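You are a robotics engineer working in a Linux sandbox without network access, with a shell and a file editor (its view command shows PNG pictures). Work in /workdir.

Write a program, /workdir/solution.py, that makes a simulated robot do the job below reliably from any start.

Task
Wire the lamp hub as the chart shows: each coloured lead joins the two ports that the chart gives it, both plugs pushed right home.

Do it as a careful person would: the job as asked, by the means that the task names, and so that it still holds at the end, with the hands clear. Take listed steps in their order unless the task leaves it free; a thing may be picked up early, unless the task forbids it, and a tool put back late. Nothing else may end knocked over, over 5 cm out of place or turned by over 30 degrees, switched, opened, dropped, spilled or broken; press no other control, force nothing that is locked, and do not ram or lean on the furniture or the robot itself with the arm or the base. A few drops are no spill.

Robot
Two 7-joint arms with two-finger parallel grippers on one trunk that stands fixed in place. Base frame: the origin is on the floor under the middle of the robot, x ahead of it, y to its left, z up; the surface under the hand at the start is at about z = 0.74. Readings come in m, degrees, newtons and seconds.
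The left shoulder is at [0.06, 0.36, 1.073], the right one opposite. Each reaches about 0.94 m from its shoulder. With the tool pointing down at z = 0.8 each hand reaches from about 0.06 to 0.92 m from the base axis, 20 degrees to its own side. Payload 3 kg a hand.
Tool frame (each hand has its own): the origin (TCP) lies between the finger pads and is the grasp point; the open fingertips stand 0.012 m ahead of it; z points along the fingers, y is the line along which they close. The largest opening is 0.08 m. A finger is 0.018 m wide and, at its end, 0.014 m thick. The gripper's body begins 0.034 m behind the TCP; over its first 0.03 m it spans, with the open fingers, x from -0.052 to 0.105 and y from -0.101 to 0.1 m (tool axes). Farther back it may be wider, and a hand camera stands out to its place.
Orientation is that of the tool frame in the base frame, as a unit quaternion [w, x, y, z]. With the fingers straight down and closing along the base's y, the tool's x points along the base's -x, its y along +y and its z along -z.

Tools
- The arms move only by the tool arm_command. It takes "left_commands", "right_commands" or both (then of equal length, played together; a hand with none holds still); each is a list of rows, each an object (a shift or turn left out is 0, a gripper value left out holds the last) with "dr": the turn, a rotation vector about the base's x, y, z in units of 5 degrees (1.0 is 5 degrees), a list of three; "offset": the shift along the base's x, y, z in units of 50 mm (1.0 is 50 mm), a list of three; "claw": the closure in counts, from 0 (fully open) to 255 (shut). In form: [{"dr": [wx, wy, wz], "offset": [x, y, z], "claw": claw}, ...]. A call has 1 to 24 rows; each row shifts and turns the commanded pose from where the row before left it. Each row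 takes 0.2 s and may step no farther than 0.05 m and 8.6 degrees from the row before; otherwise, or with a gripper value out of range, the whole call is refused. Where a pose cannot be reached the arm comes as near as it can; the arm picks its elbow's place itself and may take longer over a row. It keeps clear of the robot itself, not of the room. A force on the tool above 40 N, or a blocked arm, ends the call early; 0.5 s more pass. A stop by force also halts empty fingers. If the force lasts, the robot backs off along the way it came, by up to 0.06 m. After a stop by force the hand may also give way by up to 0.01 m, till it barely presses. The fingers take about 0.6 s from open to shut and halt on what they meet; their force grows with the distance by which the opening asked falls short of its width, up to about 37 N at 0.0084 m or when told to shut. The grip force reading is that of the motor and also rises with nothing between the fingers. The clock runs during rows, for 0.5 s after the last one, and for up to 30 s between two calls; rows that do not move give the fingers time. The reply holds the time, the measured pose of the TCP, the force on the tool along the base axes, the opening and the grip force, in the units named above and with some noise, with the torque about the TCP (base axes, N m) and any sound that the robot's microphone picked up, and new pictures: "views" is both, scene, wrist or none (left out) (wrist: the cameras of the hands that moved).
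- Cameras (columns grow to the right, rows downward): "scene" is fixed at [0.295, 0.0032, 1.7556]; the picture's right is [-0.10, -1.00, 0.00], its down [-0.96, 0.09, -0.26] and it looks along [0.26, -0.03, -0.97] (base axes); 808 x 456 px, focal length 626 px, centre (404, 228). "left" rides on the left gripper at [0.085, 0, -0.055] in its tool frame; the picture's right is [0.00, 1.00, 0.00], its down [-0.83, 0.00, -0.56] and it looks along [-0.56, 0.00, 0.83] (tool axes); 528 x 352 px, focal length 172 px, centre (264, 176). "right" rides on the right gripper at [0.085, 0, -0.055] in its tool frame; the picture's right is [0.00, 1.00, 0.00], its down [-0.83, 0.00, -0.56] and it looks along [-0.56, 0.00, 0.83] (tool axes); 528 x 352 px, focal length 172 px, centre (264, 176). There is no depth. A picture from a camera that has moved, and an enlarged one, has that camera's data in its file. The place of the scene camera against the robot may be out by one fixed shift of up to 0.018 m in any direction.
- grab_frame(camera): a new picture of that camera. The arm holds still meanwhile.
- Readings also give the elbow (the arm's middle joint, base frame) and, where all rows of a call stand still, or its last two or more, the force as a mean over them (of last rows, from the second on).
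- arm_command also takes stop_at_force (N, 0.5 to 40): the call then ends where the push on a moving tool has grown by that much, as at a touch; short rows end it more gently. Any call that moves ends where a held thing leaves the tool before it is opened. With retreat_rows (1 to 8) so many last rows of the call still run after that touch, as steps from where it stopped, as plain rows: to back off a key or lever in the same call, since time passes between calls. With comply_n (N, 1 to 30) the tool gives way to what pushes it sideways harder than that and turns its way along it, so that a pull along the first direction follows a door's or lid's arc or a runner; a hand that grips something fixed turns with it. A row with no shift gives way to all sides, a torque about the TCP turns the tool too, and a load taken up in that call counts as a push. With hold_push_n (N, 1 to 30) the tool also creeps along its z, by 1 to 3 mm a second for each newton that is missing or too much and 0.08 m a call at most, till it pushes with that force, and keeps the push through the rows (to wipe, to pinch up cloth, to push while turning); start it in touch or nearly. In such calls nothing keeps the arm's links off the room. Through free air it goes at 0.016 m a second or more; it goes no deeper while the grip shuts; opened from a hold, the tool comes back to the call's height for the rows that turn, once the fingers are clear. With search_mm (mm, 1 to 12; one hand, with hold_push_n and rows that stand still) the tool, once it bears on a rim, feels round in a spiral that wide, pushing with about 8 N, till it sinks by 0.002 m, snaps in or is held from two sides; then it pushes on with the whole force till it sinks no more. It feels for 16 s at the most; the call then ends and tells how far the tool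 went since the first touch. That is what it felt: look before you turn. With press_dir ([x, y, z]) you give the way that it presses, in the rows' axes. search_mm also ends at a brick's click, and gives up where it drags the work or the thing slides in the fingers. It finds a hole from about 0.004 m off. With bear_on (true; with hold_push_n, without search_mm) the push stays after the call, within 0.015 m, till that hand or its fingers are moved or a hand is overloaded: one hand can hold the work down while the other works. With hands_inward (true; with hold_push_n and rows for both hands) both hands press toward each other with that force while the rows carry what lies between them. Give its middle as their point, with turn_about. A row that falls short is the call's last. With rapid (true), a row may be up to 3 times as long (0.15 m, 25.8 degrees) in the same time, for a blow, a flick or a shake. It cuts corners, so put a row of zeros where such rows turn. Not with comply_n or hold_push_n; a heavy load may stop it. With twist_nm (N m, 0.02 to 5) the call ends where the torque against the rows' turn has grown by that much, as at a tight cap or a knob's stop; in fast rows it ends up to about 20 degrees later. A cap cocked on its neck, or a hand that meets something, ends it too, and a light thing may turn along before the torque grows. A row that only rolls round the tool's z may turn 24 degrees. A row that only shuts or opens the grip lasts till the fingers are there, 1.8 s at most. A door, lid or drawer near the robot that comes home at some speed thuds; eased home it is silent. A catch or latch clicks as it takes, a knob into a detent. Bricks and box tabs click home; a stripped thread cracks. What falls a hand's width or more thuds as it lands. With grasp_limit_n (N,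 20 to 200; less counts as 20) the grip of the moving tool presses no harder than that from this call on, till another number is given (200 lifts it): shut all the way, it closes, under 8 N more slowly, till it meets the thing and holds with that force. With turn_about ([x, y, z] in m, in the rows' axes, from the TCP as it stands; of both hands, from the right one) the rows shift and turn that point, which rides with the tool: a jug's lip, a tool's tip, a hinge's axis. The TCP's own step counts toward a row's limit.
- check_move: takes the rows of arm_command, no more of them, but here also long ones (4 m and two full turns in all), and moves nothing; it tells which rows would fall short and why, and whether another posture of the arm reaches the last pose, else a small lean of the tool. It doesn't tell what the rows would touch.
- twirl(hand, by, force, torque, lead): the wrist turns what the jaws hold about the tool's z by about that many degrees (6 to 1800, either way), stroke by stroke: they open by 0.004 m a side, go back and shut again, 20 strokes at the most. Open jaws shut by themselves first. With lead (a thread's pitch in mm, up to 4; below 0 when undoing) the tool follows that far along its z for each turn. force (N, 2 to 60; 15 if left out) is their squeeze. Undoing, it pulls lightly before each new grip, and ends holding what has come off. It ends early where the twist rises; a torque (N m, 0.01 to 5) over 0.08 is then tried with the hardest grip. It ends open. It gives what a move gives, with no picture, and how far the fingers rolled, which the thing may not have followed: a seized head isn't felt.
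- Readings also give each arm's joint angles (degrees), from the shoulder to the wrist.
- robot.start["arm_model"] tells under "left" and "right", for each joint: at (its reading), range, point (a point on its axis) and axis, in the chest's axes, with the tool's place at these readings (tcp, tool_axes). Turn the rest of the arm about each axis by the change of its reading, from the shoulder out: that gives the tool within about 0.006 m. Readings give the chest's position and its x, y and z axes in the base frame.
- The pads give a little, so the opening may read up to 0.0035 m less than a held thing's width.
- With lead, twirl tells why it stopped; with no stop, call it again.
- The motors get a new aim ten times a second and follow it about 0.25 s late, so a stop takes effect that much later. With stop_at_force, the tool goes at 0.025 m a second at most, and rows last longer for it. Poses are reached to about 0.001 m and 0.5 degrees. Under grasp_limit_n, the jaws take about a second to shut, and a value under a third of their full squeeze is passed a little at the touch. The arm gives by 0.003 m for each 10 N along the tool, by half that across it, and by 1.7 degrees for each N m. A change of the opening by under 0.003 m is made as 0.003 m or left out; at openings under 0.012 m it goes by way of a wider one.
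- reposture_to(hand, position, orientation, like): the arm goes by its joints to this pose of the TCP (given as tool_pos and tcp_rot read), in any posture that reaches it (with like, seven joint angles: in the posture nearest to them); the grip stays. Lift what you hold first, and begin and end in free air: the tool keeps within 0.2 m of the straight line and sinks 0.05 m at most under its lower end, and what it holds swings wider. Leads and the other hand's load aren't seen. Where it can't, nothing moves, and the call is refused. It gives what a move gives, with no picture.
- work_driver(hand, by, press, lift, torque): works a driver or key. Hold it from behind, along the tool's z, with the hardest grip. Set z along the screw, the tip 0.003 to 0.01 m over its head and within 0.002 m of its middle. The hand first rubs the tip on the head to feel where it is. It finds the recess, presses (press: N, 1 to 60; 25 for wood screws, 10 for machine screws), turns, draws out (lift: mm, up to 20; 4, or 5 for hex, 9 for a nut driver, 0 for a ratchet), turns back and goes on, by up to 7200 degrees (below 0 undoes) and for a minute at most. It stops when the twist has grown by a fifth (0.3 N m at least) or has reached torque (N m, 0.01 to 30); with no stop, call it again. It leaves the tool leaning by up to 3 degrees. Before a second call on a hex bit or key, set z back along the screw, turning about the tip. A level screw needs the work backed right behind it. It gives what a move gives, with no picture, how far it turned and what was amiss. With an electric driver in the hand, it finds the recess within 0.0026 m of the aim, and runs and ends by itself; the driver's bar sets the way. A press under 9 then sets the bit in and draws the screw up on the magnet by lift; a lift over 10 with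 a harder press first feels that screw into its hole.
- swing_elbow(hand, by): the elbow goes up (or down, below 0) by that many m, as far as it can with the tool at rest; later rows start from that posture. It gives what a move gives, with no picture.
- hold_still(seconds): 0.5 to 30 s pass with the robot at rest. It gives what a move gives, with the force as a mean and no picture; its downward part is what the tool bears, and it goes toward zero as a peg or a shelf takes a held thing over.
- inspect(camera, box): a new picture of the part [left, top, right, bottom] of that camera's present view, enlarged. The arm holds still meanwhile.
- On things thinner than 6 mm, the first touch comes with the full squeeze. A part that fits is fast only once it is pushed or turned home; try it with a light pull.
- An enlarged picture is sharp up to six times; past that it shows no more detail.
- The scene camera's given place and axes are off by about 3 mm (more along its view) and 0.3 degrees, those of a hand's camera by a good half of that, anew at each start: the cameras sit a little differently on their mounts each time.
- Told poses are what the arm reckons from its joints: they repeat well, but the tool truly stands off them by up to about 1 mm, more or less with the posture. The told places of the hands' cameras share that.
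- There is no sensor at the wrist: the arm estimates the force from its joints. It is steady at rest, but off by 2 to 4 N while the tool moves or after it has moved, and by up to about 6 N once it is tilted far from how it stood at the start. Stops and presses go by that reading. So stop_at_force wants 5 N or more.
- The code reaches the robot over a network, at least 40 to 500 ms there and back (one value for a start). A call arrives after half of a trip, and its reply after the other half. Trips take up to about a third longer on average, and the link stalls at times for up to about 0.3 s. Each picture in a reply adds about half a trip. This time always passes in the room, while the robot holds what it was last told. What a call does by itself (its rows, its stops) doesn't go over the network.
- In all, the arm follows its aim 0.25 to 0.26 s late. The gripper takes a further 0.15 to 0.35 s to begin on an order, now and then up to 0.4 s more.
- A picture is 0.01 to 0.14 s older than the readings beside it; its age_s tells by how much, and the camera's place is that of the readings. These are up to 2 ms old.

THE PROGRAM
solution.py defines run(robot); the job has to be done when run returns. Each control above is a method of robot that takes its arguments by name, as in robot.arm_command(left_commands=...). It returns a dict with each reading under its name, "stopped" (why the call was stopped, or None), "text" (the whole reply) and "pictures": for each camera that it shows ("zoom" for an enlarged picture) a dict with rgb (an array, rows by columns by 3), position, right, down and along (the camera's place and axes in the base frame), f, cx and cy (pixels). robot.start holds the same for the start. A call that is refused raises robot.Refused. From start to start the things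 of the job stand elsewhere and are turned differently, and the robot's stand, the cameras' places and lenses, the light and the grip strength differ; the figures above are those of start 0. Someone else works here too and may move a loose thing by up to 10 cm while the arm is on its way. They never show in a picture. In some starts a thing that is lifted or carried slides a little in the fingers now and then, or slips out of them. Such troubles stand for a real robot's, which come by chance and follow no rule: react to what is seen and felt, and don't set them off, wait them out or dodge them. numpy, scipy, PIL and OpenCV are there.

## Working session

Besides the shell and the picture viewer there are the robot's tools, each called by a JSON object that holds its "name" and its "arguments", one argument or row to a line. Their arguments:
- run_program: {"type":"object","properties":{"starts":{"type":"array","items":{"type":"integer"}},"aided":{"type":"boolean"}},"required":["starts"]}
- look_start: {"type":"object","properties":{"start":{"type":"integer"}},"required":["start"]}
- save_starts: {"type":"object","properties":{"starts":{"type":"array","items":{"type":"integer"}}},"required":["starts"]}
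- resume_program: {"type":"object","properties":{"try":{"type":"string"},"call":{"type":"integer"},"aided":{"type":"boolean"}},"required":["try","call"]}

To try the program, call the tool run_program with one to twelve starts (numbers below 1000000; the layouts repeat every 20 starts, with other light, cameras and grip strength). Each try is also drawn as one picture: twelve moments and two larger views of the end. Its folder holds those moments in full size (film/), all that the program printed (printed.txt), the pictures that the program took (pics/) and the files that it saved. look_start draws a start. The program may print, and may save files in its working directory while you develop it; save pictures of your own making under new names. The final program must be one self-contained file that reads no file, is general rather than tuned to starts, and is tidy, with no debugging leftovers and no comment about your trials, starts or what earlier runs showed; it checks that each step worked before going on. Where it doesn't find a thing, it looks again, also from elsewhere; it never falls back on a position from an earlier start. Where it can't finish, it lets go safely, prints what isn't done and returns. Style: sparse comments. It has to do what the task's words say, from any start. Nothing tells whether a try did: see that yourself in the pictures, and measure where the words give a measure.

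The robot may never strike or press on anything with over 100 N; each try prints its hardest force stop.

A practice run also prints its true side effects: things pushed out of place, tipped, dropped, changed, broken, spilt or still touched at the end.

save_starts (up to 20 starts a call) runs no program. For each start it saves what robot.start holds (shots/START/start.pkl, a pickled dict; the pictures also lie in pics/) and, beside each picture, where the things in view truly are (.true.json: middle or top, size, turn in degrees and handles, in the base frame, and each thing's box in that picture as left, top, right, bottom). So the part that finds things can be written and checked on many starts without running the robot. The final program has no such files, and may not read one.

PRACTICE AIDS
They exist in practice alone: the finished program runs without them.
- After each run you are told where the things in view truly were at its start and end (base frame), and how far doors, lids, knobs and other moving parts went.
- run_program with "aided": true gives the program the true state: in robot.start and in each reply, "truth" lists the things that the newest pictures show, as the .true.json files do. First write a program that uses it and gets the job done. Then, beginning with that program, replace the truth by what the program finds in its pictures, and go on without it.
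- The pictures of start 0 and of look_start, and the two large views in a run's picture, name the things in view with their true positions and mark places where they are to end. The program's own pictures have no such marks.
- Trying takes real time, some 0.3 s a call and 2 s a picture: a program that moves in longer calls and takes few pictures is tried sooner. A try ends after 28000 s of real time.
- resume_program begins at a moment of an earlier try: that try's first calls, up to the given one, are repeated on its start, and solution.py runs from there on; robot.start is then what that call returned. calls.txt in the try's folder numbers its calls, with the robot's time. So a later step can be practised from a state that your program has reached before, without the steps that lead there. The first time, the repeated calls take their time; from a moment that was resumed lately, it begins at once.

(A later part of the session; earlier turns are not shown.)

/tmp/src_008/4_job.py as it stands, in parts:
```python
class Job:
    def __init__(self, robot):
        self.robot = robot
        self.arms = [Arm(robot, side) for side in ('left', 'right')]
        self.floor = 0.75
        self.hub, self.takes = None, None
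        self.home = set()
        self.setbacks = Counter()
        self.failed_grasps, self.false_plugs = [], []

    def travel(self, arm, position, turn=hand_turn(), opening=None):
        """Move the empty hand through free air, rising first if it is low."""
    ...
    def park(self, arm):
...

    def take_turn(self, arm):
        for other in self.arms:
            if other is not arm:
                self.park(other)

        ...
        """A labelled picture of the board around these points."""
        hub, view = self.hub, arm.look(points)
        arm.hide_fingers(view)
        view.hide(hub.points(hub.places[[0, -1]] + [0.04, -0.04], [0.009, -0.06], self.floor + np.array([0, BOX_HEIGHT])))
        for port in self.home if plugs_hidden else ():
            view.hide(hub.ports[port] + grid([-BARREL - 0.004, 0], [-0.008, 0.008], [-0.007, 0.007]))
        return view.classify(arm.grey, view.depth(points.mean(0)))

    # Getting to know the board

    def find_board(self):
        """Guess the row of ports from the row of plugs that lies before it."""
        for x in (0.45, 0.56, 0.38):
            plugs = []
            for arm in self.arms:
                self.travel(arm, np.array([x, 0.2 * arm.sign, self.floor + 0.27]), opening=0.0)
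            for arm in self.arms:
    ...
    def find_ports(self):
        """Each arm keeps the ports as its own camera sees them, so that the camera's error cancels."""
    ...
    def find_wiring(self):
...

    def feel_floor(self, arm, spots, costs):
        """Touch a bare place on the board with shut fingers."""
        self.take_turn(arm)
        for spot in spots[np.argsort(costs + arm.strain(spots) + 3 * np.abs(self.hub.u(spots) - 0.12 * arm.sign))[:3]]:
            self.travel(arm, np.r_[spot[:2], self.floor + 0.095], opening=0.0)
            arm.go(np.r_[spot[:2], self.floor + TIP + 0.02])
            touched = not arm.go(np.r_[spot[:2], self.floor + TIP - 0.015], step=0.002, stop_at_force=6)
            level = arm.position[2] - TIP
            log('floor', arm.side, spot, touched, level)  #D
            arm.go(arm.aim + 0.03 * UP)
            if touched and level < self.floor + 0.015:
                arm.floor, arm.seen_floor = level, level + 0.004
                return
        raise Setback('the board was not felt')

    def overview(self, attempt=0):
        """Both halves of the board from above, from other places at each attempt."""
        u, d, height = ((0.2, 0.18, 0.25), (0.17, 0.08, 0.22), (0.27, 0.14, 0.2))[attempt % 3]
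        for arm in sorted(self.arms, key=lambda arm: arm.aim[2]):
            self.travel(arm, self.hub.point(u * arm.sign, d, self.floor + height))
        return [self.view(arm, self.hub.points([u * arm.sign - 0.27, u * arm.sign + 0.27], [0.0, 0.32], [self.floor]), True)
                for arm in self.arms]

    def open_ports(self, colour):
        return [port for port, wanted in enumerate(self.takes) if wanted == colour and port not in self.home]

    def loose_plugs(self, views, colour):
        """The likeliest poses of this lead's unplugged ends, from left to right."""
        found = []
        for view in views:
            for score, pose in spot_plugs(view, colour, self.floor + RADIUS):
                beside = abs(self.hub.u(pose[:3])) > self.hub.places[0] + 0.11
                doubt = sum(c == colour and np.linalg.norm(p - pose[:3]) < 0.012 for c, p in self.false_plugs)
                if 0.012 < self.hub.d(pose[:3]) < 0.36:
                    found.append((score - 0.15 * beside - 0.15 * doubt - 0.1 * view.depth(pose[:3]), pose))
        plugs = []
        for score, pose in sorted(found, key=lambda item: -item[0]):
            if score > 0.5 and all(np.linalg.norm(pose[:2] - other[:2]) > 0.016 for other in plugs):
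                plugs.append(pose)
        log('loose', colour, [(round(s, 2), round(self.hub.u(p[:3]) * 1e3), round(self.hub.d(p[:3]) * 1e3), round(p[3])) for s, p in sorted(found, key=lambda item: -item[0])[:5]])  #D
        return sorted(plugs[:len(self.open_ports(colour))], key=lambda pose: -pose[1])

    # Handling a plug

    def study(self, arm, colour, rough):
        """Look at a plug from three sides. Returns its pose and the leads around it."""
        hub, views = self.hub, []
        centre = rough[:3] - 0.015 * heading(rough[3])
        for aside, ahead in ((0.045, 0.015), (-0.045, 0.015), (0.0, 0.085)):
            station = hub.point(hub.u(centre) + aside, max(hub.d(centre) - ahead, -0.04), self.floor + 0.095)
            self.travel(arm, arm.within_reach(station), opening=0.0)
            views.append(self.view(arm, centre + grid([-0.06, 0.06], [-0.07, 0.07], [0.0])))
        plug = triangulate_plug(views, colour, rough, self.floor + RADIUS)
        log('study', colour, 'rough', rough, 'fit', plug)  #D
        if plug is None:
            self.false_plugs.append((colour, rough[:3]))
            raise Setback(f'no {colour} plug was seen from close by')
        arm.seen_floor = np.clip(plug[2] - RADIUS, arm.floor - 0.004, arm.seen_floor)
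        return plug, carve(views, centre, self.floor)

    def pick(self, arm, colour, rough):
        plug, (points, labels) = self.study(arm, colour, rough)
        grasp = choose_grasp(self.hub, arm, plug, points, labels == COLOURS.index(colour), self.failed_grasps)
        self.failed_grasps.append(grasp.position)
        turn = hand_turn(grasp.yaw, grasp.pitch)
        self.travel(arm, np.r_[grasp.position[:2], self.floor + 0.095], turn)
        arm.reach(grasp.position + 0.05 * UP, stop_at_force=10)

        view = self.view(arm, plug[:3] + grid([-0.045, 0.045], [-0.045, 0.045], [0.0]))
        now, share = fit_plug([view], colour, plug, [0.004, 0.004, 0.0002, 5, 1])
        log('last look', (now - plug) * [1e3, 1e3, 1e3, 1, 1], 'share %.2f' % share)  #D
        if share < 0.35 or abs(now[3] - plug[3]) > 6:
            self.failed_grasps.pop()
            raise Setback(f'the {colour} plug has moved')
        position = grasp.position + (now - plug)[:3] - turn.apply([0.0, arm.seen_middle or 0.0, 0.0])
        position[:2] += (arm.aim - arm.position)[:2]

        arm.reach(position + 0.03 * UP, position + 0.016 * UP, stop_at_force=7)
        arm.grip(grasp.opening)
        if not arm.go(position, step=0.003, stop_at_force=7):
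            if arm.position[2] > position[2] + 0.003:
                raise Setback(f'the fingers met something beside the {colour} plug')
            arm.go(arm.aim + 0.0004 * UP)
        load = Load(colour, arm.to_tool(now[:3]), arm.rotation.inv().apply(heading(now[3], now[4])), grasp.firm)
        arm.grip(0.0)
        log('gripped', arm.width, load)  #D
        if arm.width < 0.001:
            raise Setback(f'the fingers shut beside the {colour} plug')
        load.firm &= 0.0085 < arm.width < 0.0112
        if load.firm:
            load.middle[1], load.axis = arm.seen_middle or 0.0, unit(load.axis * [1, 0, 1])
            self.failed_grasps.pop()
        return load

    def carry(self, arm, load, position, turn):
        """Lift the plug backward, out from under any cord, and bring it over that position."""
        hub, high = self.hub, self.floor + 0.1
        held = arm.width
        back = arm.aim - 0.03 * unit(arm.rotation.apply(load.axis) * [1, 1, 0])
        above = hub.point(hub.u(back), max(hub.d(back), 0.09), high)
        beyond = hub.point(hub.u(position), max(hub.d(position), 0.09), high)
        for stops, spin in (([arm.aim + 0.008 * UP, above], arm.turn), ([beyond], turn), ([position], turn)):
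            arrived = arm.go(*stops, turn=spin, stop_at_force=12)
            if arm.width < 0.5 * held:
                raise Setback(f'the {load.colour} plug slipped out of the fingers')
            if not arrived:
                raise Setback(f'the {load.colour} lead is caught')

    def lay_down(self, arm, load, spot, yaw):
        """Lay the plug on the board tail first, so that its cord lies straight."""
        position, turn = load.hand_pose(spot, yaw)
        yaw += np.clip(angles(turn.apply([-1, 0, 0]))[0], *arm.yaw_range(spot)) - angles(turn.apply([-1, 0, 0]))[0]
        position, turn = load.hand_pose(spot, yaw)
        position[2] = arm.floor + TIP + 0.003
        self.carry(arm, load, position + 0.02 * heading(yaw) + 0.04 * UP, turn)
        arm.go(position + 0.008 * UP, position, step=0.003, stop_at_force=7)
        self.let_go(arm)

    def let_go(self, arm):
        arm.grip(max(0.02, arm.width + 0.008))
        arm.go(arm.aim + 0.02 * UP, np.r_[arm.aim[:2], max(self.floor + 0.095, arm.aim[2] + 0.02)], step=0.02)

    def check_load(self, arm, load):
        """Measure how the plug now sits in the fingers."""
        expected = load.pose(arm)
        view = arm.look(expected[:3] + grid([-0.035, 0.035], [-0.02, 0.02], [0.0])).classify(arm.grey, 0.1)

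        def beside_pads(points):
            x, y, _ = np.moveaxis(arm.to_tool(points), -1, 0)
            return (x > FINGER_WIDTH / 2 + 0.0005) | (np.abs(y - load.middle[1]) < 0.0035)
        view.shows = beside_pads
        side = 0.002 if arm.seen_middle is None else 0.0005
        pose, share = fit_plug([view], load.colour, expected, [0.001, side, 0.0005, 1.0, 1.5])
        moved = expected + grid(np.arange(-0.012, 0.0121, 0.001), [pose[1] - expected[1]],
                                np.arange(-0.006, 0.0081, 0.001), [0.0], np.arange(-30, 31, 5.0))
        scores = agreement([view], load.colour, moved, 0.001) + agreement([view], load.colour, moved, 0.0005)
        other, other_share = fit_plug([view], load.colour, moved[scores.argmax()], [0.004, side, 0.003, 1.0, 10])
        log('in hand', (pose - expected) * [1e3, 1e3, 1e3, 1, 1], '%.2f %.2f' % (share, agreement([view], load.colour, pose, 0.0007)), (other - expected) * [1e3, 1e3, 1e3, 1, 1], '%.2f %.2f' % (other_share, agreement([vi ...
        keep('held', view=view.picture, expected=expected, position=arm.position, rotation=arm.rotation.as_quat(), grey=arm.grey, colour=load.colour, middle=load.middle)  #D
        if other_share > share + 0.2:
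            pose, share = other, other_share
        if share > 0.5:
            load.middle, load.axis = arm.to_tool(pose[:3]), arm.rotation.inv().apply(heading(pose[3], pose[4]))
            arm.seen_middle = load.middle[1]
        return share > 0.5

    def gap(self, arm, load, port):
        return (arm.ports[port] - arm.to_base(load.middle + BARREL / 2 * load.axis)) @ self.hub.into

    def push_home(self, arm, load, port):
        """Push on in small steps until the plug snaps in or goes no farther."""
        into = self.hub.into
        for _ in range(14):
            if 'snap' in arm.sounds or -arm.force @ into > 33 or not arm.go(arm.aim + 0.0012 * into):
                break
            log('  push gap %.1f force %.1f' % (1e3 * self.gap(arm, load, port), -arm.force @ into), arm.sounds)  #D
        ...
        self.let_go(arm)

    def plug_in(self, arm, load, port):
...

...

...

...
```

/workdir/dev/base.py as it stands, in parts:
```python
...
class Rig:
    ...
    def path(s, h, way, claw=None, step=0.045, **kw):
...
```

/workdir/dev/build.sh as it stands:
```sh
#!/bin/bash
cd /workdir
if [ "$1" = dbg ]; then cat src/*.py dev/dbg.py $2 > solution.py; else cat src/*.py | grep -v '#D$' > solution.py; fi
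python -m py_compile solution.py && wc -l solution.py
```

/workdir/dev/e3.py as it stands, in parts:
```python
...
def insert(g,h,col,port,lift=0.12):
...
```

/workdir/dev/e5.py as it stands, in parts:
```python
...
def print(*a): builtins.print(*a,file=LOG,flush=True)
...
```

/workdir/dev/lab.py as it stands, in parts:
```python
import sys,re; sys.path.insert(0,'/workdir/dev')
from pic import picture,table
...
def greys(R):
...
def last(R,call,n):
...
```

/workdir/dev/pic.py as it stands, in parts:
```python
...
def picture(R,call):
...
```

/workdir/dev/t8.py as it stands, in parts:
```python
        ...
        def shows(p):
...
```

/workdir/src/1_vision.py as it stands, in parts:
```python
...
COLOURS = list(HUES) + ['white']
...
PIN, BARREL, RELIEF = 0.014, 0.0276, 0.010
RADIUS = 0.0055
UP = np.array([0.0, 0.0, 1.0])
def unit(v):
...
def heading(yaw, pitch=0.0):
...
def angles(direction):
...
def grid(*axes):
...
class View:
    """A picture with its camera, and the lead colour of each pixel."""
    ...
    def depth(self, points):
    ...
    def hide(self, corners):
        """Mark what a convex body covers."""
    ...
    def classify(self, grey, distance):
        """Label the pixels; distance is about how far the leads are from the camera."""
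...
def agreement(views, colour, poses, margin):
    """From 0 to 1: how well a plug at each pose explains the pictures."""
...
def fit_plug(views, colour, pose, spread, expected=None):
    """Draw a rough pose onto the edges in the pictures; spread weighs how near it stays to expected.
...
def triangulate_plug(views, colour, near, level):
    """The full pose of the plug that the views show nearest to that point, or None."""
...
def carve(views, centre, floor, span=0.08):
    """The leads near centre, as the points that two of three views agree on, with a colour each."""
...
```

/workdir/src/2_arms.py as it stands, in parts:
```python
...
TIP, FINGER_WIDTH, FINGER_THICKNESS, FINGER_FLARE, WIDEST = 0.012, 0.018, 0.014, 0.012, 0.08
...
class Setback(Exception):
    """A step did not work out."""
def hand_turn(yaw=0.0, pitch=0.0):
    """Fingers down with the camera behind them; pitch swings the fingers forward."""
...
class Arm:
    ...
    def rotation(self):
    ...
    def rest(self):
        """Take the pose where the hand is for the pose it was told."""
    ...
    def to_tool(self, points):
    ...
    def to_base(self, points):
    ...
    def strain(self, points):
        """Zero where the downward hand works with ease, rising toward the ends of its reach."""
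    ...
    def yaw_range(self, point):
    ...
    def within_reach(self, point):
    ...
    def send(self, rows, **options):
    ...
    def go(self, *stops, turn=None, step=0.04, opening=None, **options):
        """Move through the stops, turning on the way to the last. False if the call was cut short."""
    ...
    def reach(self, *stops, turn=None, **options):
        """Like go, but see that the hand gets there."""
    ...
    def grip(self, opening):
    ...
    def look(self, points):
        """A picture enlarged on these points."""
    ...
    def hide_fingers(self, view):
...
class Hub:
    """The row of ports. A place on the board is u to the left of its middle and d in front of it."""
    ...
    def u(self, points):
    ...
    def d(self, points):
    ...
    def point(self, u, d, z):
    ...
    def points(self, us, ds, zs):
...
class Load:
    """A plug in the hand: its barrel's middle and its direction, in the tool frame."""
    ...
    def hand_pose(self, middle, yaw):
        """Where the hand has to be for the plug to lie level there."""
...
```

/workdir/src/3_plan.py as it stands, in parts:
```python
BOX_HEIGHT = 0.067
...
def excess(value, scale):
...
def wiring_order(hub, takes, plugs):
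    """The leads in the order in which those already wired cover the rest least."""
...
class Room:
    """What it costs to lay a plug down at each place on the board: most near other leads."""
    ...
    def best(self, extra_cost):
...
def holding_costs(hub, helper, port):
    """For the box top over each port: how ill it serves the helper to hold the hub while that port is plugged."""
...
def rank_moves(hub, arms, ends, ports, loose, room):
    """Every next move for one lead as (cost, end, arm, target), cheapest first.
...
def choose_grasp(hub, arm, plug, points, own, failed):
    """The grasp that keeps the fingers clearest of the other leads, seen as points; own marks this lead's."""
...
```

```bash
cd /workdir && python - <<'EOF'
p='src/4_job.py'; s=open(p).read()
def rep(a,b,new):
    global s
    i=s.index(a); j=s.index(b,i) if b else len(s); s=s[:i]+new+s[j:]
s=s.replace("""        self.home = set()
        self.setbacks""","""        self.filled, self.snapped, self.home = set(), set(), set()
        self.room = None
        self.setbacks""")
rep("    def take_turn","    # Getting to know",'''    def other(self, arm):
        return self.arms[arm is self.arms[0]]

    def take_turn(self, arm):
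        self.park(self.other(arm))

    def view(self, arm, points, plugs_hidden=False):
        """A labelled picture of the board around these points."""
        hub, view = self.hub, arm.look(points)
        arm.hide_fingers(view)
        view.hide(hub.points(hub.places[[0, -1]] + [0.04, -0.04], [0.009, -0.06], self.floor + np.array([0, BOX_HEIGHT])))
        for port in self.filled if plugs_hidden else ():
            view.hide(hub.ports[port] + grid([-BARREL - RELIEF, 0], [-0.009, 0.009], [-0.008, 0.008]))
        return view.classify(arm.grey, view.depth(points.mean(0)))

''')
s=s.replace('''    def feel_floor(self, arm, spots, costs):
        """Touch a bare place on the board with shut fingers."""
        self.take_turn(arm)
''','''    def feel_floor(self, arm):
        """Touch a bare place on the board with shut fingers."""
        self.take_turn(arm)
        spots, costs = self.room.spots()
''')
s=s.replace("for arm in sorted(self.arms, key=lambda arm: arm.aim[2]):","for arm in sorted(self.arms, key=lambda arm: arm.sign * self.hub.u(arm.aim)):")
s=s.replace("if wanted == colour and port not in self.home]","if wanted == colour and port not in self.filled]")
s=s.replace("beside = abs(self.hub.u(pose[:3])) > self.hub.places[0] + 0.11\n","beside = abs(self.hub.u(pose[:3])) > self.hub.places[0] + 0.11 or self.hub.d(pose[:3]) < 0.03\n")
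rep("    # Handling a plug",None,'''    # Handling a plug

    def study(self, arm, colour, rough):
        """Look at a plug from three sides. Returns its pose and the leads around it."""
        hub, views = self.hub, []
        centre = rough[:3] - 0.028 * heading(rough[3])
        for aside, ahead in ((0.05, 0.015), (-0.05, 0.015), (0.0, 0.07)):
            station = hub.point(hub.u(centre) + aside, max(hub.d(centre) - ahead, -0.04), self.floor + 0.1)
            self.travel(arm, arm.within_reach(station), opening=0.0)
            views.append(self.view(arm, centre + grid([-0.07, 0.07], [-0.07, 0.07], [0.0])))
        plug = triangulate_plug(views, colour, rough, self.floor + RADIUS)
        log('study', colour, 'rough', rough, 'fit', plug)  #D
        if plug is None or hub.d(plug[:3]) < 0.03 and plug[2] > self.floor + 0.025:
            self.false_plugs.append((colour, rough[:3]))
            raise Setback(f'no loose {colour} plug was seen from close by')
        arm.seen_floor = np.clip(plug[2] - RADIUS, arm.floor - 0.004, arm.seen_floor)
        plug[4] *= abs(plug[4]) > 3
        return plug, carve(views, centre, self.floor)

    def pick(self, arm, colour, rough):
        plug, (points, labels) = self.study(arm, colour, rough)
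        grasp = choose_grasp(self.hub, arm, plug, points, labels == COLOURS.index(colour), self.failed_grasps)
        self.failed_grasps.append(grasp.position)
        turn = hand_turn(grasp.yaw, grasp.pitch)
        self.travel(arm, np.r_[grasp.position[:2], self.floor + 0.095], turn)
        arm.reach(grasp.position + 0.05 * UP, stop_at_force=10)

        now = plug
        if grasp.kind != 'cord':
            view = self.view(arm, plug[:3] + grid([-0.045, 0.045], [-0.045, 0.045], [0.0]))
            now, share = fit_plug([view], colour, plug, [0.004, 0.004, 0.0001, 5, 0.1])
            log('last look', (now - plug) * [1e3, 1e3, 1e3, 1, 1], 'share %.2f' % share)  #D
            if share < 0.35 or abs(now[3] - plug[3]) > 6:
                raise Setback(f'the {colour} plug has moved')
        position = grasp.position + (now - plug)[:3] - turn.apply([0.0, arm.seen_middle or 0.0, 0.0])
        aim = position + (arm.aim - arm.position) * [1, 1, 0]

        arm.reach(aim + 0.03 * UP, aim + 0.014 * UP, stop_at_force=9)
        arm.grip(grasp.opening)
        kind = grasp.kind
        if not arm.go(aim, step=0.003, stop_at_force=8):
            short = arm.position[2] - position[2]
            if short > (0.001 if kind == 'cord' else 0.004):
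                raise Setback(f'the fingers met something beside the {colour} plug')
            kind = 'barrel' if short > 0.002 else kind
            arm.go(arm.aim + 0.0004 * UP)
        load = Load(colour, arm.to_tool(now[:3]), arm.rotation.inv().apply(heading(now[3], now[4])), kind)
        arm.grip(0.0)
        log('gripped', arm.width, load, 'z %.4f' % (arm.position[2] - position[2]))  #D
        if arm.width < 0.001:
            raise Setback(f'the fingers shut beside the {colour} plug')
        if kind == 'firm' and 0.0085 < arm.width < 0.0112:
            load.middle[1], load.axis = arm.seen_middle or 0.0, unit(load.axis * [1, 0, 1])
            self.failed_grasps.pop()
        elif kind == 'firm':
            load.kind = 'barrel'
        return load

    def carry(self, arm, load, position, turn):
        """Lift the plug backward, out from under any cord, and bring it over that position."""
        hub, high = self.hub, self.floor + 0.1
        held = arm.width
        back = arm.aim - 0.03 * unit(arm.rotation.apply(load.axis) * [1, 1, 0])
        above = hub.point(hub.u(back), max(hub.d(back), 0.09), high)
        beyond = hub.point(hub.u(position), max(hub.d(position), 0.09), high)
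        for stops, spin in (([arm.aim + 0.008 * UP, above], arm.turn), ([beyond], turn), ([position], turn)):
            arrived = arm.go(*stops, turn=spin, stop_at_force=12)
            if arm.width < 0.5 * held:
                raise Setback(f'the {load.colour} plug slipped out of the fingers')
            if not arrived:
                raise Setback(f'the {load.colour} lead is caught')

    def lay_down(self, arm, load, spot, yaw):
        """Lay the plug on the board tail first, so that its cord lies straight."""
        hand_yaw = angles(load.hand_pose(spot, yaw)[1].apply([-1, 0, 0]))[0]
        yaw += np.clip(hand_yaw, *arm.yaw_range(spot)) - hand_yaw
        position, turn = load.hand_pose(spot, yaw)
        position[2] = arm.floor + TIP + 0.003
        self.carry(arm, load, position + 0.02 * heading(yaw) + 0.04 * UP, turn)
        arm.go(position + 0.008 * UP, position, step=0.003, stop_at_force=7)
        self.let_go(arm)

    def drag_clear(self, arm, load):
        """Draw the plug by its cord, low over the board, to a freer place close by."""
        hub, plug = self.hub, arm.to_base(load.middle)
        back = unit((arm.position - plug) * [1, 1, 0])

        def extra_cost(points):
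            way = (points - plug) * [1, 1, 0]
            cramped = hub.d(arm.position + way) < min(hub.d(arm.position), 0.11)
            return (((np.linalg.norm(way, axis=-1) - 0.06) / 0.025) ** 2 + 4 * (1 - unit(way) @ back)
                    + 100 * cramped + np.minimum(arm.strain(arm.position + way), 50))
        way = (self.room.best(extra_cost) - plug) * [1, 1, 0]
        log('drag', way * 1e3)  #D
        low = np.r_[arm.aim[:2], max(arm.aim[2], arm.floor + TIP + 0.008)]
        arm.go(low, low + way, step=0.01, stop_at_force=10)
        self.let_go(arm)

    def let_go(self, arm):
        arm.grip(max(0.02, arm.width + 0.008))
        arm.go(arm.aim + 0.02 * UP, np.r_[arm.aim[:2], max(self.floor + 0.095, arm.aim[2] + 0.02)], step=0.02)

    def check_load(self, arm, load):
        """See whether the plug has slid in the fingers, and if so, how it sits now."""
        if arm.width < 0.005:
            raise Setback(f'the {load.colour} plug slipped out of the fingers')
        expected = load.pose(arm)
        view = arm.look(expected[:3] + grid([-0.035, 0.035], [-0.02, 0.02], [0.0])).classify(arm.grey, 0.1)

        def beside_pads(points):
            x, y, _ = np.moveaxis(arm.to_tool(points), -1, 0)
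            return (x > FINGER_WIDTH / 2 + 0.0005) | (np.abs(y - load.middle[1]) < 0.0035)
        view.shows = beside_pads
        pose, share = fit_plug([view], load.colour, expected, [0.003, 0.002, 0.002, 1, 8])
        change = pose[:3] - expected[:3]
        slid = abs(change @ unit(np.cross(expected[:3] - view.eye, self.hub.left))) > 0.0012 or abs(pose[4] - expected[4]) > 3
        log('in hand', (pose - expected) * [1e3, 1e3, 1e3, 1, 1], 'share %.2f' % share, 'SLID' * bool(slid), 'w', arm.width)  #D
        keep('held', view=view.picture, expected=expected, position=arm.position, rotation=arm.rotation.as_quat(), grey=arm.grey, colour=load.colour, middle=load.middle)  #D
        if share > 0.8 and slid:
            load.middle, load.axis = arm.to_tool(pose[:3]), arm.rotation.inv().apply(heading(pose[3], pose[4]))
        if share > 0.6:
            arm.seen_middle = load.middle[1] = arm.to_tool(pose[:3])[1]

    # Plugging in

    def hold_hub(self, helper, port):
        """Press down on a box with the free hand, so that the hub does not slide away from the plug."""
        costs = holding_costs(self.hub, helper, port)
        if helper.bearing or np.isinf(costs.min()):
            return
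        top = self.hub.point(self.hub.places[costs.argmin()], -0.022, self.floor + BOX_HEIGHT + TIP)
        self.travel(helper, top + 0.035 * UP, hand_turn(self.hub.yaw, 20), opening=0.0)
        helper.bearing = True
        if helper.go(top + 0.008 * UP, top - 0.012 * UP, step=0.004, stop_at_force=7):
            raise Setback('the hub was not felt')
        helper.send([{}] * 4, hold_push_n=25, press_dir=[0, 0, -1], bear_on=True)
        log('holding at', self.hub.places[costs.argmin()], helper.position, helper.force)  #D

    def release_hub(self):
        for arm in self.arms:
            if arm.bearing:
                arm.bearing = False
                arm.go(arm.aim + 0.05 * UP)
                arm.rest()

    def gap(self, arm, load, port):
        return (arm.ports[port] - arm.to_base(load.middle + BARREL / 2 * load.axis)) @ self.hub.into

    def push_home(self, arm, load, port):
        """Push on in small steps until the plug snaps in or goes no farther."""
        into = self.hub.into
        trace = []  #D
        for _ in range(20):
            if 'snap' in arm.sounds or -arm.force @ into > 31 or self.gap(arm, load, port) < -0.005:
                break
            if not arm.go(arm.aim + 0.0012 * into):
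                break
            trace.append('%.1f/%.0f' % (1e3 * self.gap(arm, load, port), -arm.force @ into))  #D
        log('push', arm.side, port, *trace, arm.sounds, 'F', arm.force, 'helper', arm.reply[self.other(arm).side + '_contact_force'], 'w', arm.width)  #D
        if 'snap' in arm.sounds:
            self.snapped.add(port)
        arm.go(arm.aim + ((arm.position - arm.aim) @ into - 0.0003) * into)
        self.let_go(arm)

    def plug_in(self, arm, load, port):
        into = self.hub.into
        ready = arm.ports[port] - (BARREL / 2 + PIN + 0.01) * into
        position, turn = load.hand_pose(ready, self.hub.yaw)
        self.carry(arm, load, position + 0.025 * UP - 0.01 * into, turn)
        self.hold_hub(self.other(arm), port)
        for attempt in range(3):
            arm.reach(position, turn=turn, stop_at_force=12)
            self.check_load(arm, load)
            position, turn = load.hand_pose(ready, self.hub.yaw)
            arm.reach(position, turn=turn, stop_at_force=12)
            mouth = arm.aim + arm.ports[port] - arm.to_base(load.middle + (BARREL / 2 + PIN) * load.axis)
            arm.sounds = ''
            arm.go(mouth - 0.005 * into, mouth + (PIN - 0.003) * into, step=0.003, stop_at_force=8)
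            log('entered gap %.1f force' % (1e3 * self.gap(arm, load, port)), arm.force, arm.sounds)  #D
            if attempt and self.gap(arm, load, port) > PIN - 0.004:
                arm.send([{}] * 6, hold_push_n=10, search_mm=4, press_dir=into.tolist())
                arm.rest()
                log('searched gap %.1f force' % (1e3 * self.gap(arm, load, port)), arm.force, arm.sounds)  #D
            if self.gap(arm, load, port) < PIN - 0.004:
                return self.push_home(arm, load, port)
            arm.go(arm.aim - 0.008 * into)
        raise Setback(f'the {load.colour} plug did not find its port')

    def seat_gap(self, arm, port):
        """How far the plug in this port stands proud, or None if no plug of the right colour is in it."""
        hub, colour = self.hub, self.takes[port]
        self.travel(arm, arm.within_reach(hub.point(hub.places[port], -0.035, self.floor + 0.1)))
        view = arm.look(arm.ports[port] + grid([-0.06, 0.02], [-0.03, 0.03], [0.0])).classify(arm.grey, 0.13)
        view.shows = lambda points: colour != 'white' or hub.d(points) > 0.012
        poses = np.array([np.r_[arm.ports[port] - (BARREL / 2 + gap) * hub.into + aside * hub.left, hub.yaw, 0.0]
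                          for gap in np.arange(-0.007, PIN, 0.0005) for aside in (-0.001, 0.0, 0.001)])
        scores = agreement([view], colour, poses, 0.001) + agreement([view], colour, poses, 0.0005)
        pose, share = fit_plug([view], colour, poses[scores.argmax()], [0.003, 0.001, 0.0002, 2, 1])
        gap = (arm.ports[port] - pose[:3]) @ hub.into - BARREL / 2
        log('seated', arm.side, port, colour, 'gap %.2f' % (1e3 * gap), 'aside %.2f' % (1e3 * (pose[:3] - arm.ports[port]) @ hub.left), 'score %.2f share %.2f' % (scores.max(), share), 'snapped' * (port in self.snapped))  #D
        return gap if scores.max() > 0.5 and share > 0.4 else None

    def push_again(self, arm, port, gap):
        """Take a fresh grip on a plug that stands proud and push it home."""
        hub, turn = self.hub, hand_turn(self.hub.yaw)
        middle = arm.ports[port] - (BARREL / 2 + gap) * hub.into
        position = middle - 0.003 * hub.into + (TIP - 0.006 + arm.floor - arm.seen_floor) * UP
        position -= turn.apply([0.0, arm.seen_middle or 0.0, 0.0])
        self.hold_hub(self.other(arm), port)
        self.travel(arm, position + 0.05 * UP, turn, opening=0.02)
        arm.reach(position + (arm.aim - arm.position) * [1, 1, 0], step=0.01, stop_at_force=9)
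        load = Load(self.takes[port], arm.to_tool(middle), turn.inv().apply(hub.into), 'firm')
        arm.grip(0.0)
        arm.sounds = ''
        self.push_home(arm, load, port)

    def check_port(self, arm, port):
        """See whether the plug is in its port, and push it again until it has snapped home."""
        for attempt in range(3):
            gap = self.seat_gap(arm, port)
            if gap is None and port not in self.snapped:
                return self.filled.discard(port)
            self.filled.add(port)
            if port in self.snapped or attempt == 2:
                break
            self.push_again(arm, port, gap)
        if port in self.snapped and gap is not None and gap < -0.0015:
            self.follow_hub(-gap * self.hub.into)

    def follow_hub(self, shift):
        log('hub shifted', shift)  #D
        self.hub = Hub(self.hub.ports + shift)
        for arm in self.arms:
            arm.ports = arm.ports + shift

    def recover(self):
        """Put down whatever a hand holds and lift it clear."""
        self.release_hub()
        for arm in self.arms:
            if 0.001 < arm.width < 0.016 and arm.reply[arm.side + '_finger_force'] > 5 and self.room:
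                arm.go(arm.aim - max(0.09 - self.hub.d(arm.aim), 0) * self.hub.into, stop_at_force=10)
                spot = self.room.best(lambda points: excess(np.linalg.norm((points - arm.aim)[..., :2], axis=-1), 0.04))
                arm.go(np.r_[spot[:2], max(arm.aim[2], self.floor + 0.06)], turn=hand_turn(self.hub.yaw), stop_at_force=10)
                arm.go(np.r_[arm.aim[:2], arm.floor + TIP + 0.004], step=0.01, stop_at_force=7)
                self.let_go(arm)
            elif arm.aim[2] < self.floor + 0.09:
                self.let_go(arm)

    # The job

    def advance(self, colour):
        """Make one move toward wiring this lead."""
        hub, ports = self.hub, [port for port, wanted in enumerate(self.takes) if wanted == colour]
        views = self.overview(self.setbacks[colour])
        log_plugs(self, views)  #D
        plugs = self.loose_plugs(views, colour)
        if len(plugs) < len(self.open_ports(colour)):
            raise Setback(f'a {colour} plug was not found')
        loose = [port not in self.filled for port in ports]
        poses = [plugs.pop(0) if free else hub.ports[port] for port, free in zip(ports, loose)]
        self.room = Room(hub, views, self.floor, COLOURS.index(colour))
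        moves = rank_moves(hub, self.arms, [pose[:3] for pose in poses], ports, loose, self.room)
        if not moves:
            raise Setback(f'the {colour} lead is out of reach')
        cost, end, arm, target = min(moves, key=lambda m: m[0] + 0.7 * self.setbacks[colour, m[1], m[2].side])
        log('MOVE', colour, 'end', end, arm.side, 'port %d' % ports[end] if target is None else (round(hub.u(target) * 1e3), round(hub.d(target) * 1e3)), 'cost %.1f' % cost)  #D

        self.setbacks[colour, end, arm.side] += 1
        self.take_turn(arm)
        load = self.pick(arm, colour, poses[end])
        if load.kind == 'cord':
            self.drag_clear(arm, load)
        elif target is None and load.kind == 'firm':
            self.plug_in(arm, load, ports[end])
            self.check_port(arm, ports[end])
            self.release_hub()
            if ports[end] not in self.filled:
                raise Setback(f'the {colour} plug did not stay in its port')
        else:
            if target is None:
                target = self.room.best(lambda points: excess(np.linalg.norm(points - arm.aim, axis=-1), 0.06)
                                        + np.minimum(arm.strain(points), 50))
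            apart = hub.u(target) - hub.u(poses[1 - end][:3])
            self.lay_down(arm, load, target, hub.yaw + np.clip(110 * (apart - np.clip(apart, -0.05, 0.05)), -30, 30))
        self.setbacks[colour, end, arm.side] -= 1

    def wire(self, colour):
        for _ in range(14):
            if not self.open_ports(colour):
                return
            try:
                self.advance(colour)
            except Setback as setback:
                log('SETBACK', setback)  #D
                self.setbacks[colour] += 1
                self.recover()

    def check_all(self):
        """Look at every port. A plug is home if it stands no prouder than its neighbours that snapped in."""
        owners = [self.arms[int(place < 0)] for place in self.hub.places]
        gaps = {}
        for port, arm in enumerate(owners):
            self.take_turn(arm)
            gap = self.seat_gap(arm, port)
            if gap is not None:
                gaps[port] = gap
        self.filled = set(gaps)
        self.snapped &= self.filled
        level = {port: np.median([gaps[other] for other in sorted(self.snapped, key=lambda k: abs(k - port))[:5]] or [0])
                 for port in gaps}
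        self.home = {port for port in gaps if gaps[port] < level[port] + 0.002}
        log('home', sorted(self.home), 'proud', sorted(self.filled - self.home))  #D
        for port in sorted(self.filled - self.home):
            self.snapped.discard(port)
            try:
                self.take_turn(owners[port])
                self.check_port(owners[port], port)
            except Setback as setback:
                log('SETBACK', setback)  #D
            self.recover()

    def work(self):
        self.find_ports()
        self.find_wiring()
        views = self.overview()
        self.room = Room(self.hub, views, self.floor)
        for arm in self.arms:
            self.feel_floor(arm)
        self.floor = np.mean([arm.floor for arm in self.arms])
        order = wiring_order(self.hub, self.takes, {colour: self.loose_plugs(views, colour) for colour in COLOURS})
        log('order', order)  #D
        for _ in range(4):
            for colour in order:
                self.wire(colour)
            self.check_all()
            if len(self.home) == len(self.takes):
                break


def run(robot):
    robot = Spy(robot)  #D
    job = Job(robot)
    try:
        job.work()
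    except (Setback, robot.Refused) as trouble:
        print(trouble)
        log('TROUBLE', trouble)  #D
        job.recover()
    for arm in job.arms:
        job.park(arm)
    undone = {colour for port, colour in enumerate(job.takes or COLOURS) if port not in job.home}
    print('Not wired: ' + ', '.join(sorted(undone)) if undone else 'All leads are wired as the chart shows.')
    log('END', undone)  #D
''')
open(p,'w').write(s)
EOF
cat > dev/dbg.py <<'EOF'


import pickle, traceback
np.set_printoptions(precision=4, suppress=True, linewidth=200)
LOG = open('log.txt', 'w')
STATE = {'n': 0, 't': 0.0}
TIME_CAP = 2600


class TimeUp(Exception):
    pass


def log(*a):
    print('[%d %.0f]' % (STATE['n'], STATE['t']), *[str(x).replace('np.float64', '').replace('array', '') for x in a], file=LOG, flush=True)


def keep(tag, **data):
    pickle.dump(data, open('k%04d_%s.pkl' % (STATE['n'], tag), 'wb'))


def log_plugs(job, views):
    keep('state', ports=[a.ports for a in job.arms], hub=job.hub.ports, floor=job.floor, filled=job.filled, grey=[a.grey for a in job.arms],
         arms=[(a.floor, a.seen_floor, a.seen_middle) for a in job.arms], takes=job.takes, snapped=job.snapped)


def log_move(arm, options):
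    extra = [l[:200] for l in arm.reply['text'].split('\n') if l and not l.startswith(('left_', 'right_', 'time', 'chest', 'left joints', 'right joints', 'stops so far')) and 'joints allow' not in l]
    log('   >', arm.side, options or '', 'at', arm.position, 'F', arm.force, 'w', arm.width, 'STOP' if arm.reply['stopped'] else '', extra or '')


class Spy:
    def __init__(self, robot):
        self._r, self.start, self.Refused = robot, robot.start, robot.Refused

    def __getattr__(self, name):
        def call(**kw):
            if STATE['t'] > TIME_CAP:
                raise TimeUp()
            reply = getattr(self._r, name)(**kw)
            STATE['n'] += 1
            STATE['t'] = reply.get('time', STATE['t'])
            return reply
        return call


_run = run


def run(robot):
    try:
        _run(robot)
    except TimeUp:
        log('TIME UP')
    except Exception:
        log('CRASH', traceback.format_exc())
        raise
EOF
cat > dev/t9.py <<'EOF'
# offline: planner and grasp choice on saved pictures
import sys; sys.path.insert(0,'/workdir/dev')
from lab import *
import time
R='/workdir/runs/008_start31'; G=greys(R)
places=np.array([0.2958,0.2558,0.2158,0.1457,0.1058,0.0657,0.0257,-0.0142,-0.0542,-0.0943,-0.1642,-0.2043,-0.2694,-0.3095])
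hub=Hub(np.c_[np.full(14,0.7267),0.0529+places,np.full(14,0.784)])
takes=['purple','yellow','orange','yellow','blue','purple','green','orange','white','red','blue','green','red','white']
lying=dict(blue=(350,302),orange=(240,192),green=(130,82),red=(20,-28),yellow=(-90,-138),white=(-200,-248),purple=(-310,-358))
P={c:[np.r_[hub.point(u/1e3,0.062,0.755),0,0] for u in us] for c,us in lying.items()}
print(wiring_order(hub,takes,P))
class A(Arm):
    def __init__(s,side): s.side=side; s.sign=1 if side=='left' else -1; s.shoulder=np.array([0.06,0.36*s.sign,0])
arms=[A('left'),A('right')]
for call,colour in ((48,'yellow'),(201,'red'),(453,'green'),(589,'orange'),(864,'blue'),(969,'purple')):
    vs=[View(picture(R,c)).classify(g,0.35) for c,g in zip(last(R,call,2),G)]
    room=Room(hub,vs,0.75,COLOURS.index(colour)); ports=[k for k,c in enumerate(takes) if c==colour]
    ends=[p[:3] for p in P[colour]]; loose=[True,True]; out=[]; t=time.time()
    while any(loose):
        c,e,a,tg=rank_moves(hub,arms,ends,ports,loose,room)[0]
        if tg is None: loose[e]=False; ends[e]=hub.ports[ports[e]]; out.append('%d%s->P%d (%.1f)'%(e,a.side[0],ports[e],c))
        else: ends[e]=tg; out.append('%d%s->(%d,%d) (%.1f)'%(e,a.side[0],hub.u(tg)*1e3,hub.d(tg)*1e3,c))
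    print(colour,*out,'%.2fs'%(time.time()-t))
for p in range(14): print(p,[ (int(np.argmin(holding_costs(hub,h,p))),round(holding_costs(hub,h,p).min(),1)) for h in arms[::-1]],end=' ')
EOF
python dev/t9.py; dev/build.sh dbg
```

```text
('yellow', 'white', 'red', 'green', 'blue', 'orange', 'purple')
yellow 0l->(50,118) (7.5) 1l->(-5,186) (5.8) 0l->P1 (3.6) 1l->P3 (1.5) 0.01s
red 1l->(-159,118) (3.8) 0r->P9 (2.6) 1r->P12 (1.2) 0.00s
green 1l->(-39,118) (3.8) 0l->P6 (2.6) 1r->P11 (1.3) 0.00s
orange 1l->P7 (3.2) 0l->P2 (1.2) 0.00s
blue 1l->(50,186) (6.6) 0l->P4 (2.8) 1r->P10 (1.4) 0.00s
purple 0r->(-53,118) (9.6) 1r->(-181,160) (6.5) 0l->(124,138) (4.8) 1l->P5 (2.8) 0l->P0 (1.4) 0.01s
0 [(7, np.float64(1.0)), (0, np.float64(inf))] 1 [(7, np.float64(0.9)), (0, np.float64(inf))] 2 [(8, np.float64(0.9)), (0, np.float64(inf))] 3 [(10, np.float64(1.0)), (0, np.float64(inf))] 4 [(10, np.float64(0.9)), (0, np.float64(inf))] 5 [(11, np.float64(0.9)), (0, np.float64(inf))] 6 [(12, np.float64(1.0)), (0, np.float64(0.9))] 7 [(12, np.float64(0.9)), (1, np.float64(0.9))] 8 [(13, np.float64(0.9)), (2, np.float64(0.9))] 9 [(0, np.float64(inf)), (2, np.float64(1.0))] 10 [(0, np.float64(inf)), (4, np.float64(0.9))] 11 [(0, np.float64(inf)), (5, np.float64(0.9))] 12 [(0, np.float64(inf)), (7, np.float64(0.9))] 13 [(0, np.float64(inf)), (8, np.float64(0.9))] 1307 solution.py
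```

```bash
cd /workdir && python - <<'EOF'
p='src/4_job.py'; s=open(p).read()
s=s.replace("""        if kind == 'firm' and 0.0085 < arm.width < 0.0112:
            load.middle[1], load.axis = arm.seen_middle or 0.0, unit(load.axis * [1, 0, 1])
            self.failed_grasps.pop()
""","""        self.failed_grasps.pop()
        if kind == 'firm' and 0.0085 < arm.width < 0.0112:
            load.middle[1], load.axis = arm.seen_middle or 0.0, unit(load.axis * [1, 0, 1])
""")
open(p,'w').write(s)
EOF
cat > dev/t10.py <<'EOF'
# offline: study + grasp choice on saved close views: RUN l|r colour call rough(x,y,yaw) floor
import sys; sys.path.insert(0,'/workdir/dev')
from lab import *
import time
places=np.array([0.2958,0.2558,0.2158,0.1457,0.1058,0.0657,0.0257,-0.0142,-0.0542,-0.0943,-0.1642,-0.2043,-0.2694,-0.3095])
class A(Arm):
    def __init__(s,side): s.side=side; s.sign=1 if side=='left' else -1; s.shoulder=np.array([0.06,0.36*s.sign,0]); s.floor=0.7503; s.seen_floor=0.7476; s.seen_middle=0.0
R='/workdir/runs/008_start31'; G=greys(R)
hub=Hub(np.c_[np.full(14,0.7267),0.0529+places,np.full(14,0.784)])
for side,colour,call,rough in (('left','yellow',55,(.6615,-.036,0)),('left','yellow',103,(.587,.09,28)),('left','green',508,(.6777,.1765,5)),('left','orange',640,(.671,.298,8)),('left','orange',804,(.6198,.117,-75)),('right','white',1175,(.654,-.152,-184)),('left','purple',1048,(.5995,-.156,-48))):
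    vs=[View(picture(R,c)).classify(G[side=='right'],0.16) for c in last(R,call,3)]; t=time.time()
    r=np.array([rough[0],rough[1],.7557,rough[2],0]); p=triangulate_plug(vs,colour,r,0.7557); print(colour,p)
    if p is None: continue
    pts,lab_=carve(vs,p[:3]-0.028*heading(p[3]),0.75); choose_grasp(hub,A(side),p,pts,lab_==COLOURS.index(colour),[]); print('   %.1fs'%(time.time()-t))
EOF
python dev/t10.py; sed -i 's/^TIME_CAP = .*/TIME_CAP = 520/' dev/dbg.py; dev/build.sh dbg
```

```text
yellow [ 0.6666 -0.0389  0.7531  0.0309 -1.4671]
grasp Grasp(position=array([ 0.6646, -0.0389,  0.763 ]), yaw=np.float64(0.030861678688182792), pitch=np.float64(0.0), opening=np.float64(0.021), kind='firm') cost 0.0 cord 10 d 0.060
   0.9s
yellow [ 0.5905  0.0895  0.7533 27.8318 -1.1406]
grasp Grasp(position=array([0.521 , 0.0535, 0.763 ]), yaw=np.float64(23.037984941909656), pitch=np.float64(0.0), opening=np.float64(0.0115), kind='cord') cost 44.1 cord 10 d 0.136
   0.9s
green [ 0.6806  0.1762  0.7527  5.4774 -1.5704]
grasp Grasp(position=array([0.6698, 0.1739, 0.763 ]), yaw=np.float64(5.477363005160669), pitch=np.float64(0.0), opening=np.float64(0.0185), kind='firm') cost 10.7 cord 9 d 0.046
   0.4s
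orange [ 0.6715  0.2959  0.7528 10.3071 -1.2486]
grasp Grasp(position=array([0.6014, 0.2786, 0.763 ]), yaw=np.float64(17.815795512936177), pitch=np.float64(0.0), opening=np.float64(0.014000000000000002), kind='cord') cost 35.0 cord 9 d 0.055
   0.5s
orange [  0.6118   0.0969   0.7701   9.2773 -51.4305]
grasp Grasp(position=array([0.6051, 0.0958, 0.7864]), yaw=np.float64(-25.72273042114017), pitch=np.float64(0.0), opening=np.float64(0.03603225616415079), kind='barrel') cost 59.2 cord 2 d 0.115
   1.1s
white [ 0.6675 -0.1482  0.7539 -5.5794 -0.0009]
grasp Grasp(position=array([ 0.6207, -0.1439,  0.763 ]), yaw=np.float64(-6.401553186300191), pitch=np.float64(0.0), opening=np.float64(0.014000000000000002), kind='cord') cost 31.0 cord 6 d 0.059
   0.8s
purple [  0.6021  -0.1597   0.754  -45.6809  -4.9341]
grasp Grasp(position=array([ 0.5676, -0.1201,  0.763 ]), yaw=np.float64(-47.85200088231534), pitch=np.float64(0.0), opening=np.float64(0.011500000000000002), kind='cord') cost 33.5 cord 14 d 0.125
   0.6s
1307 solution.py
```

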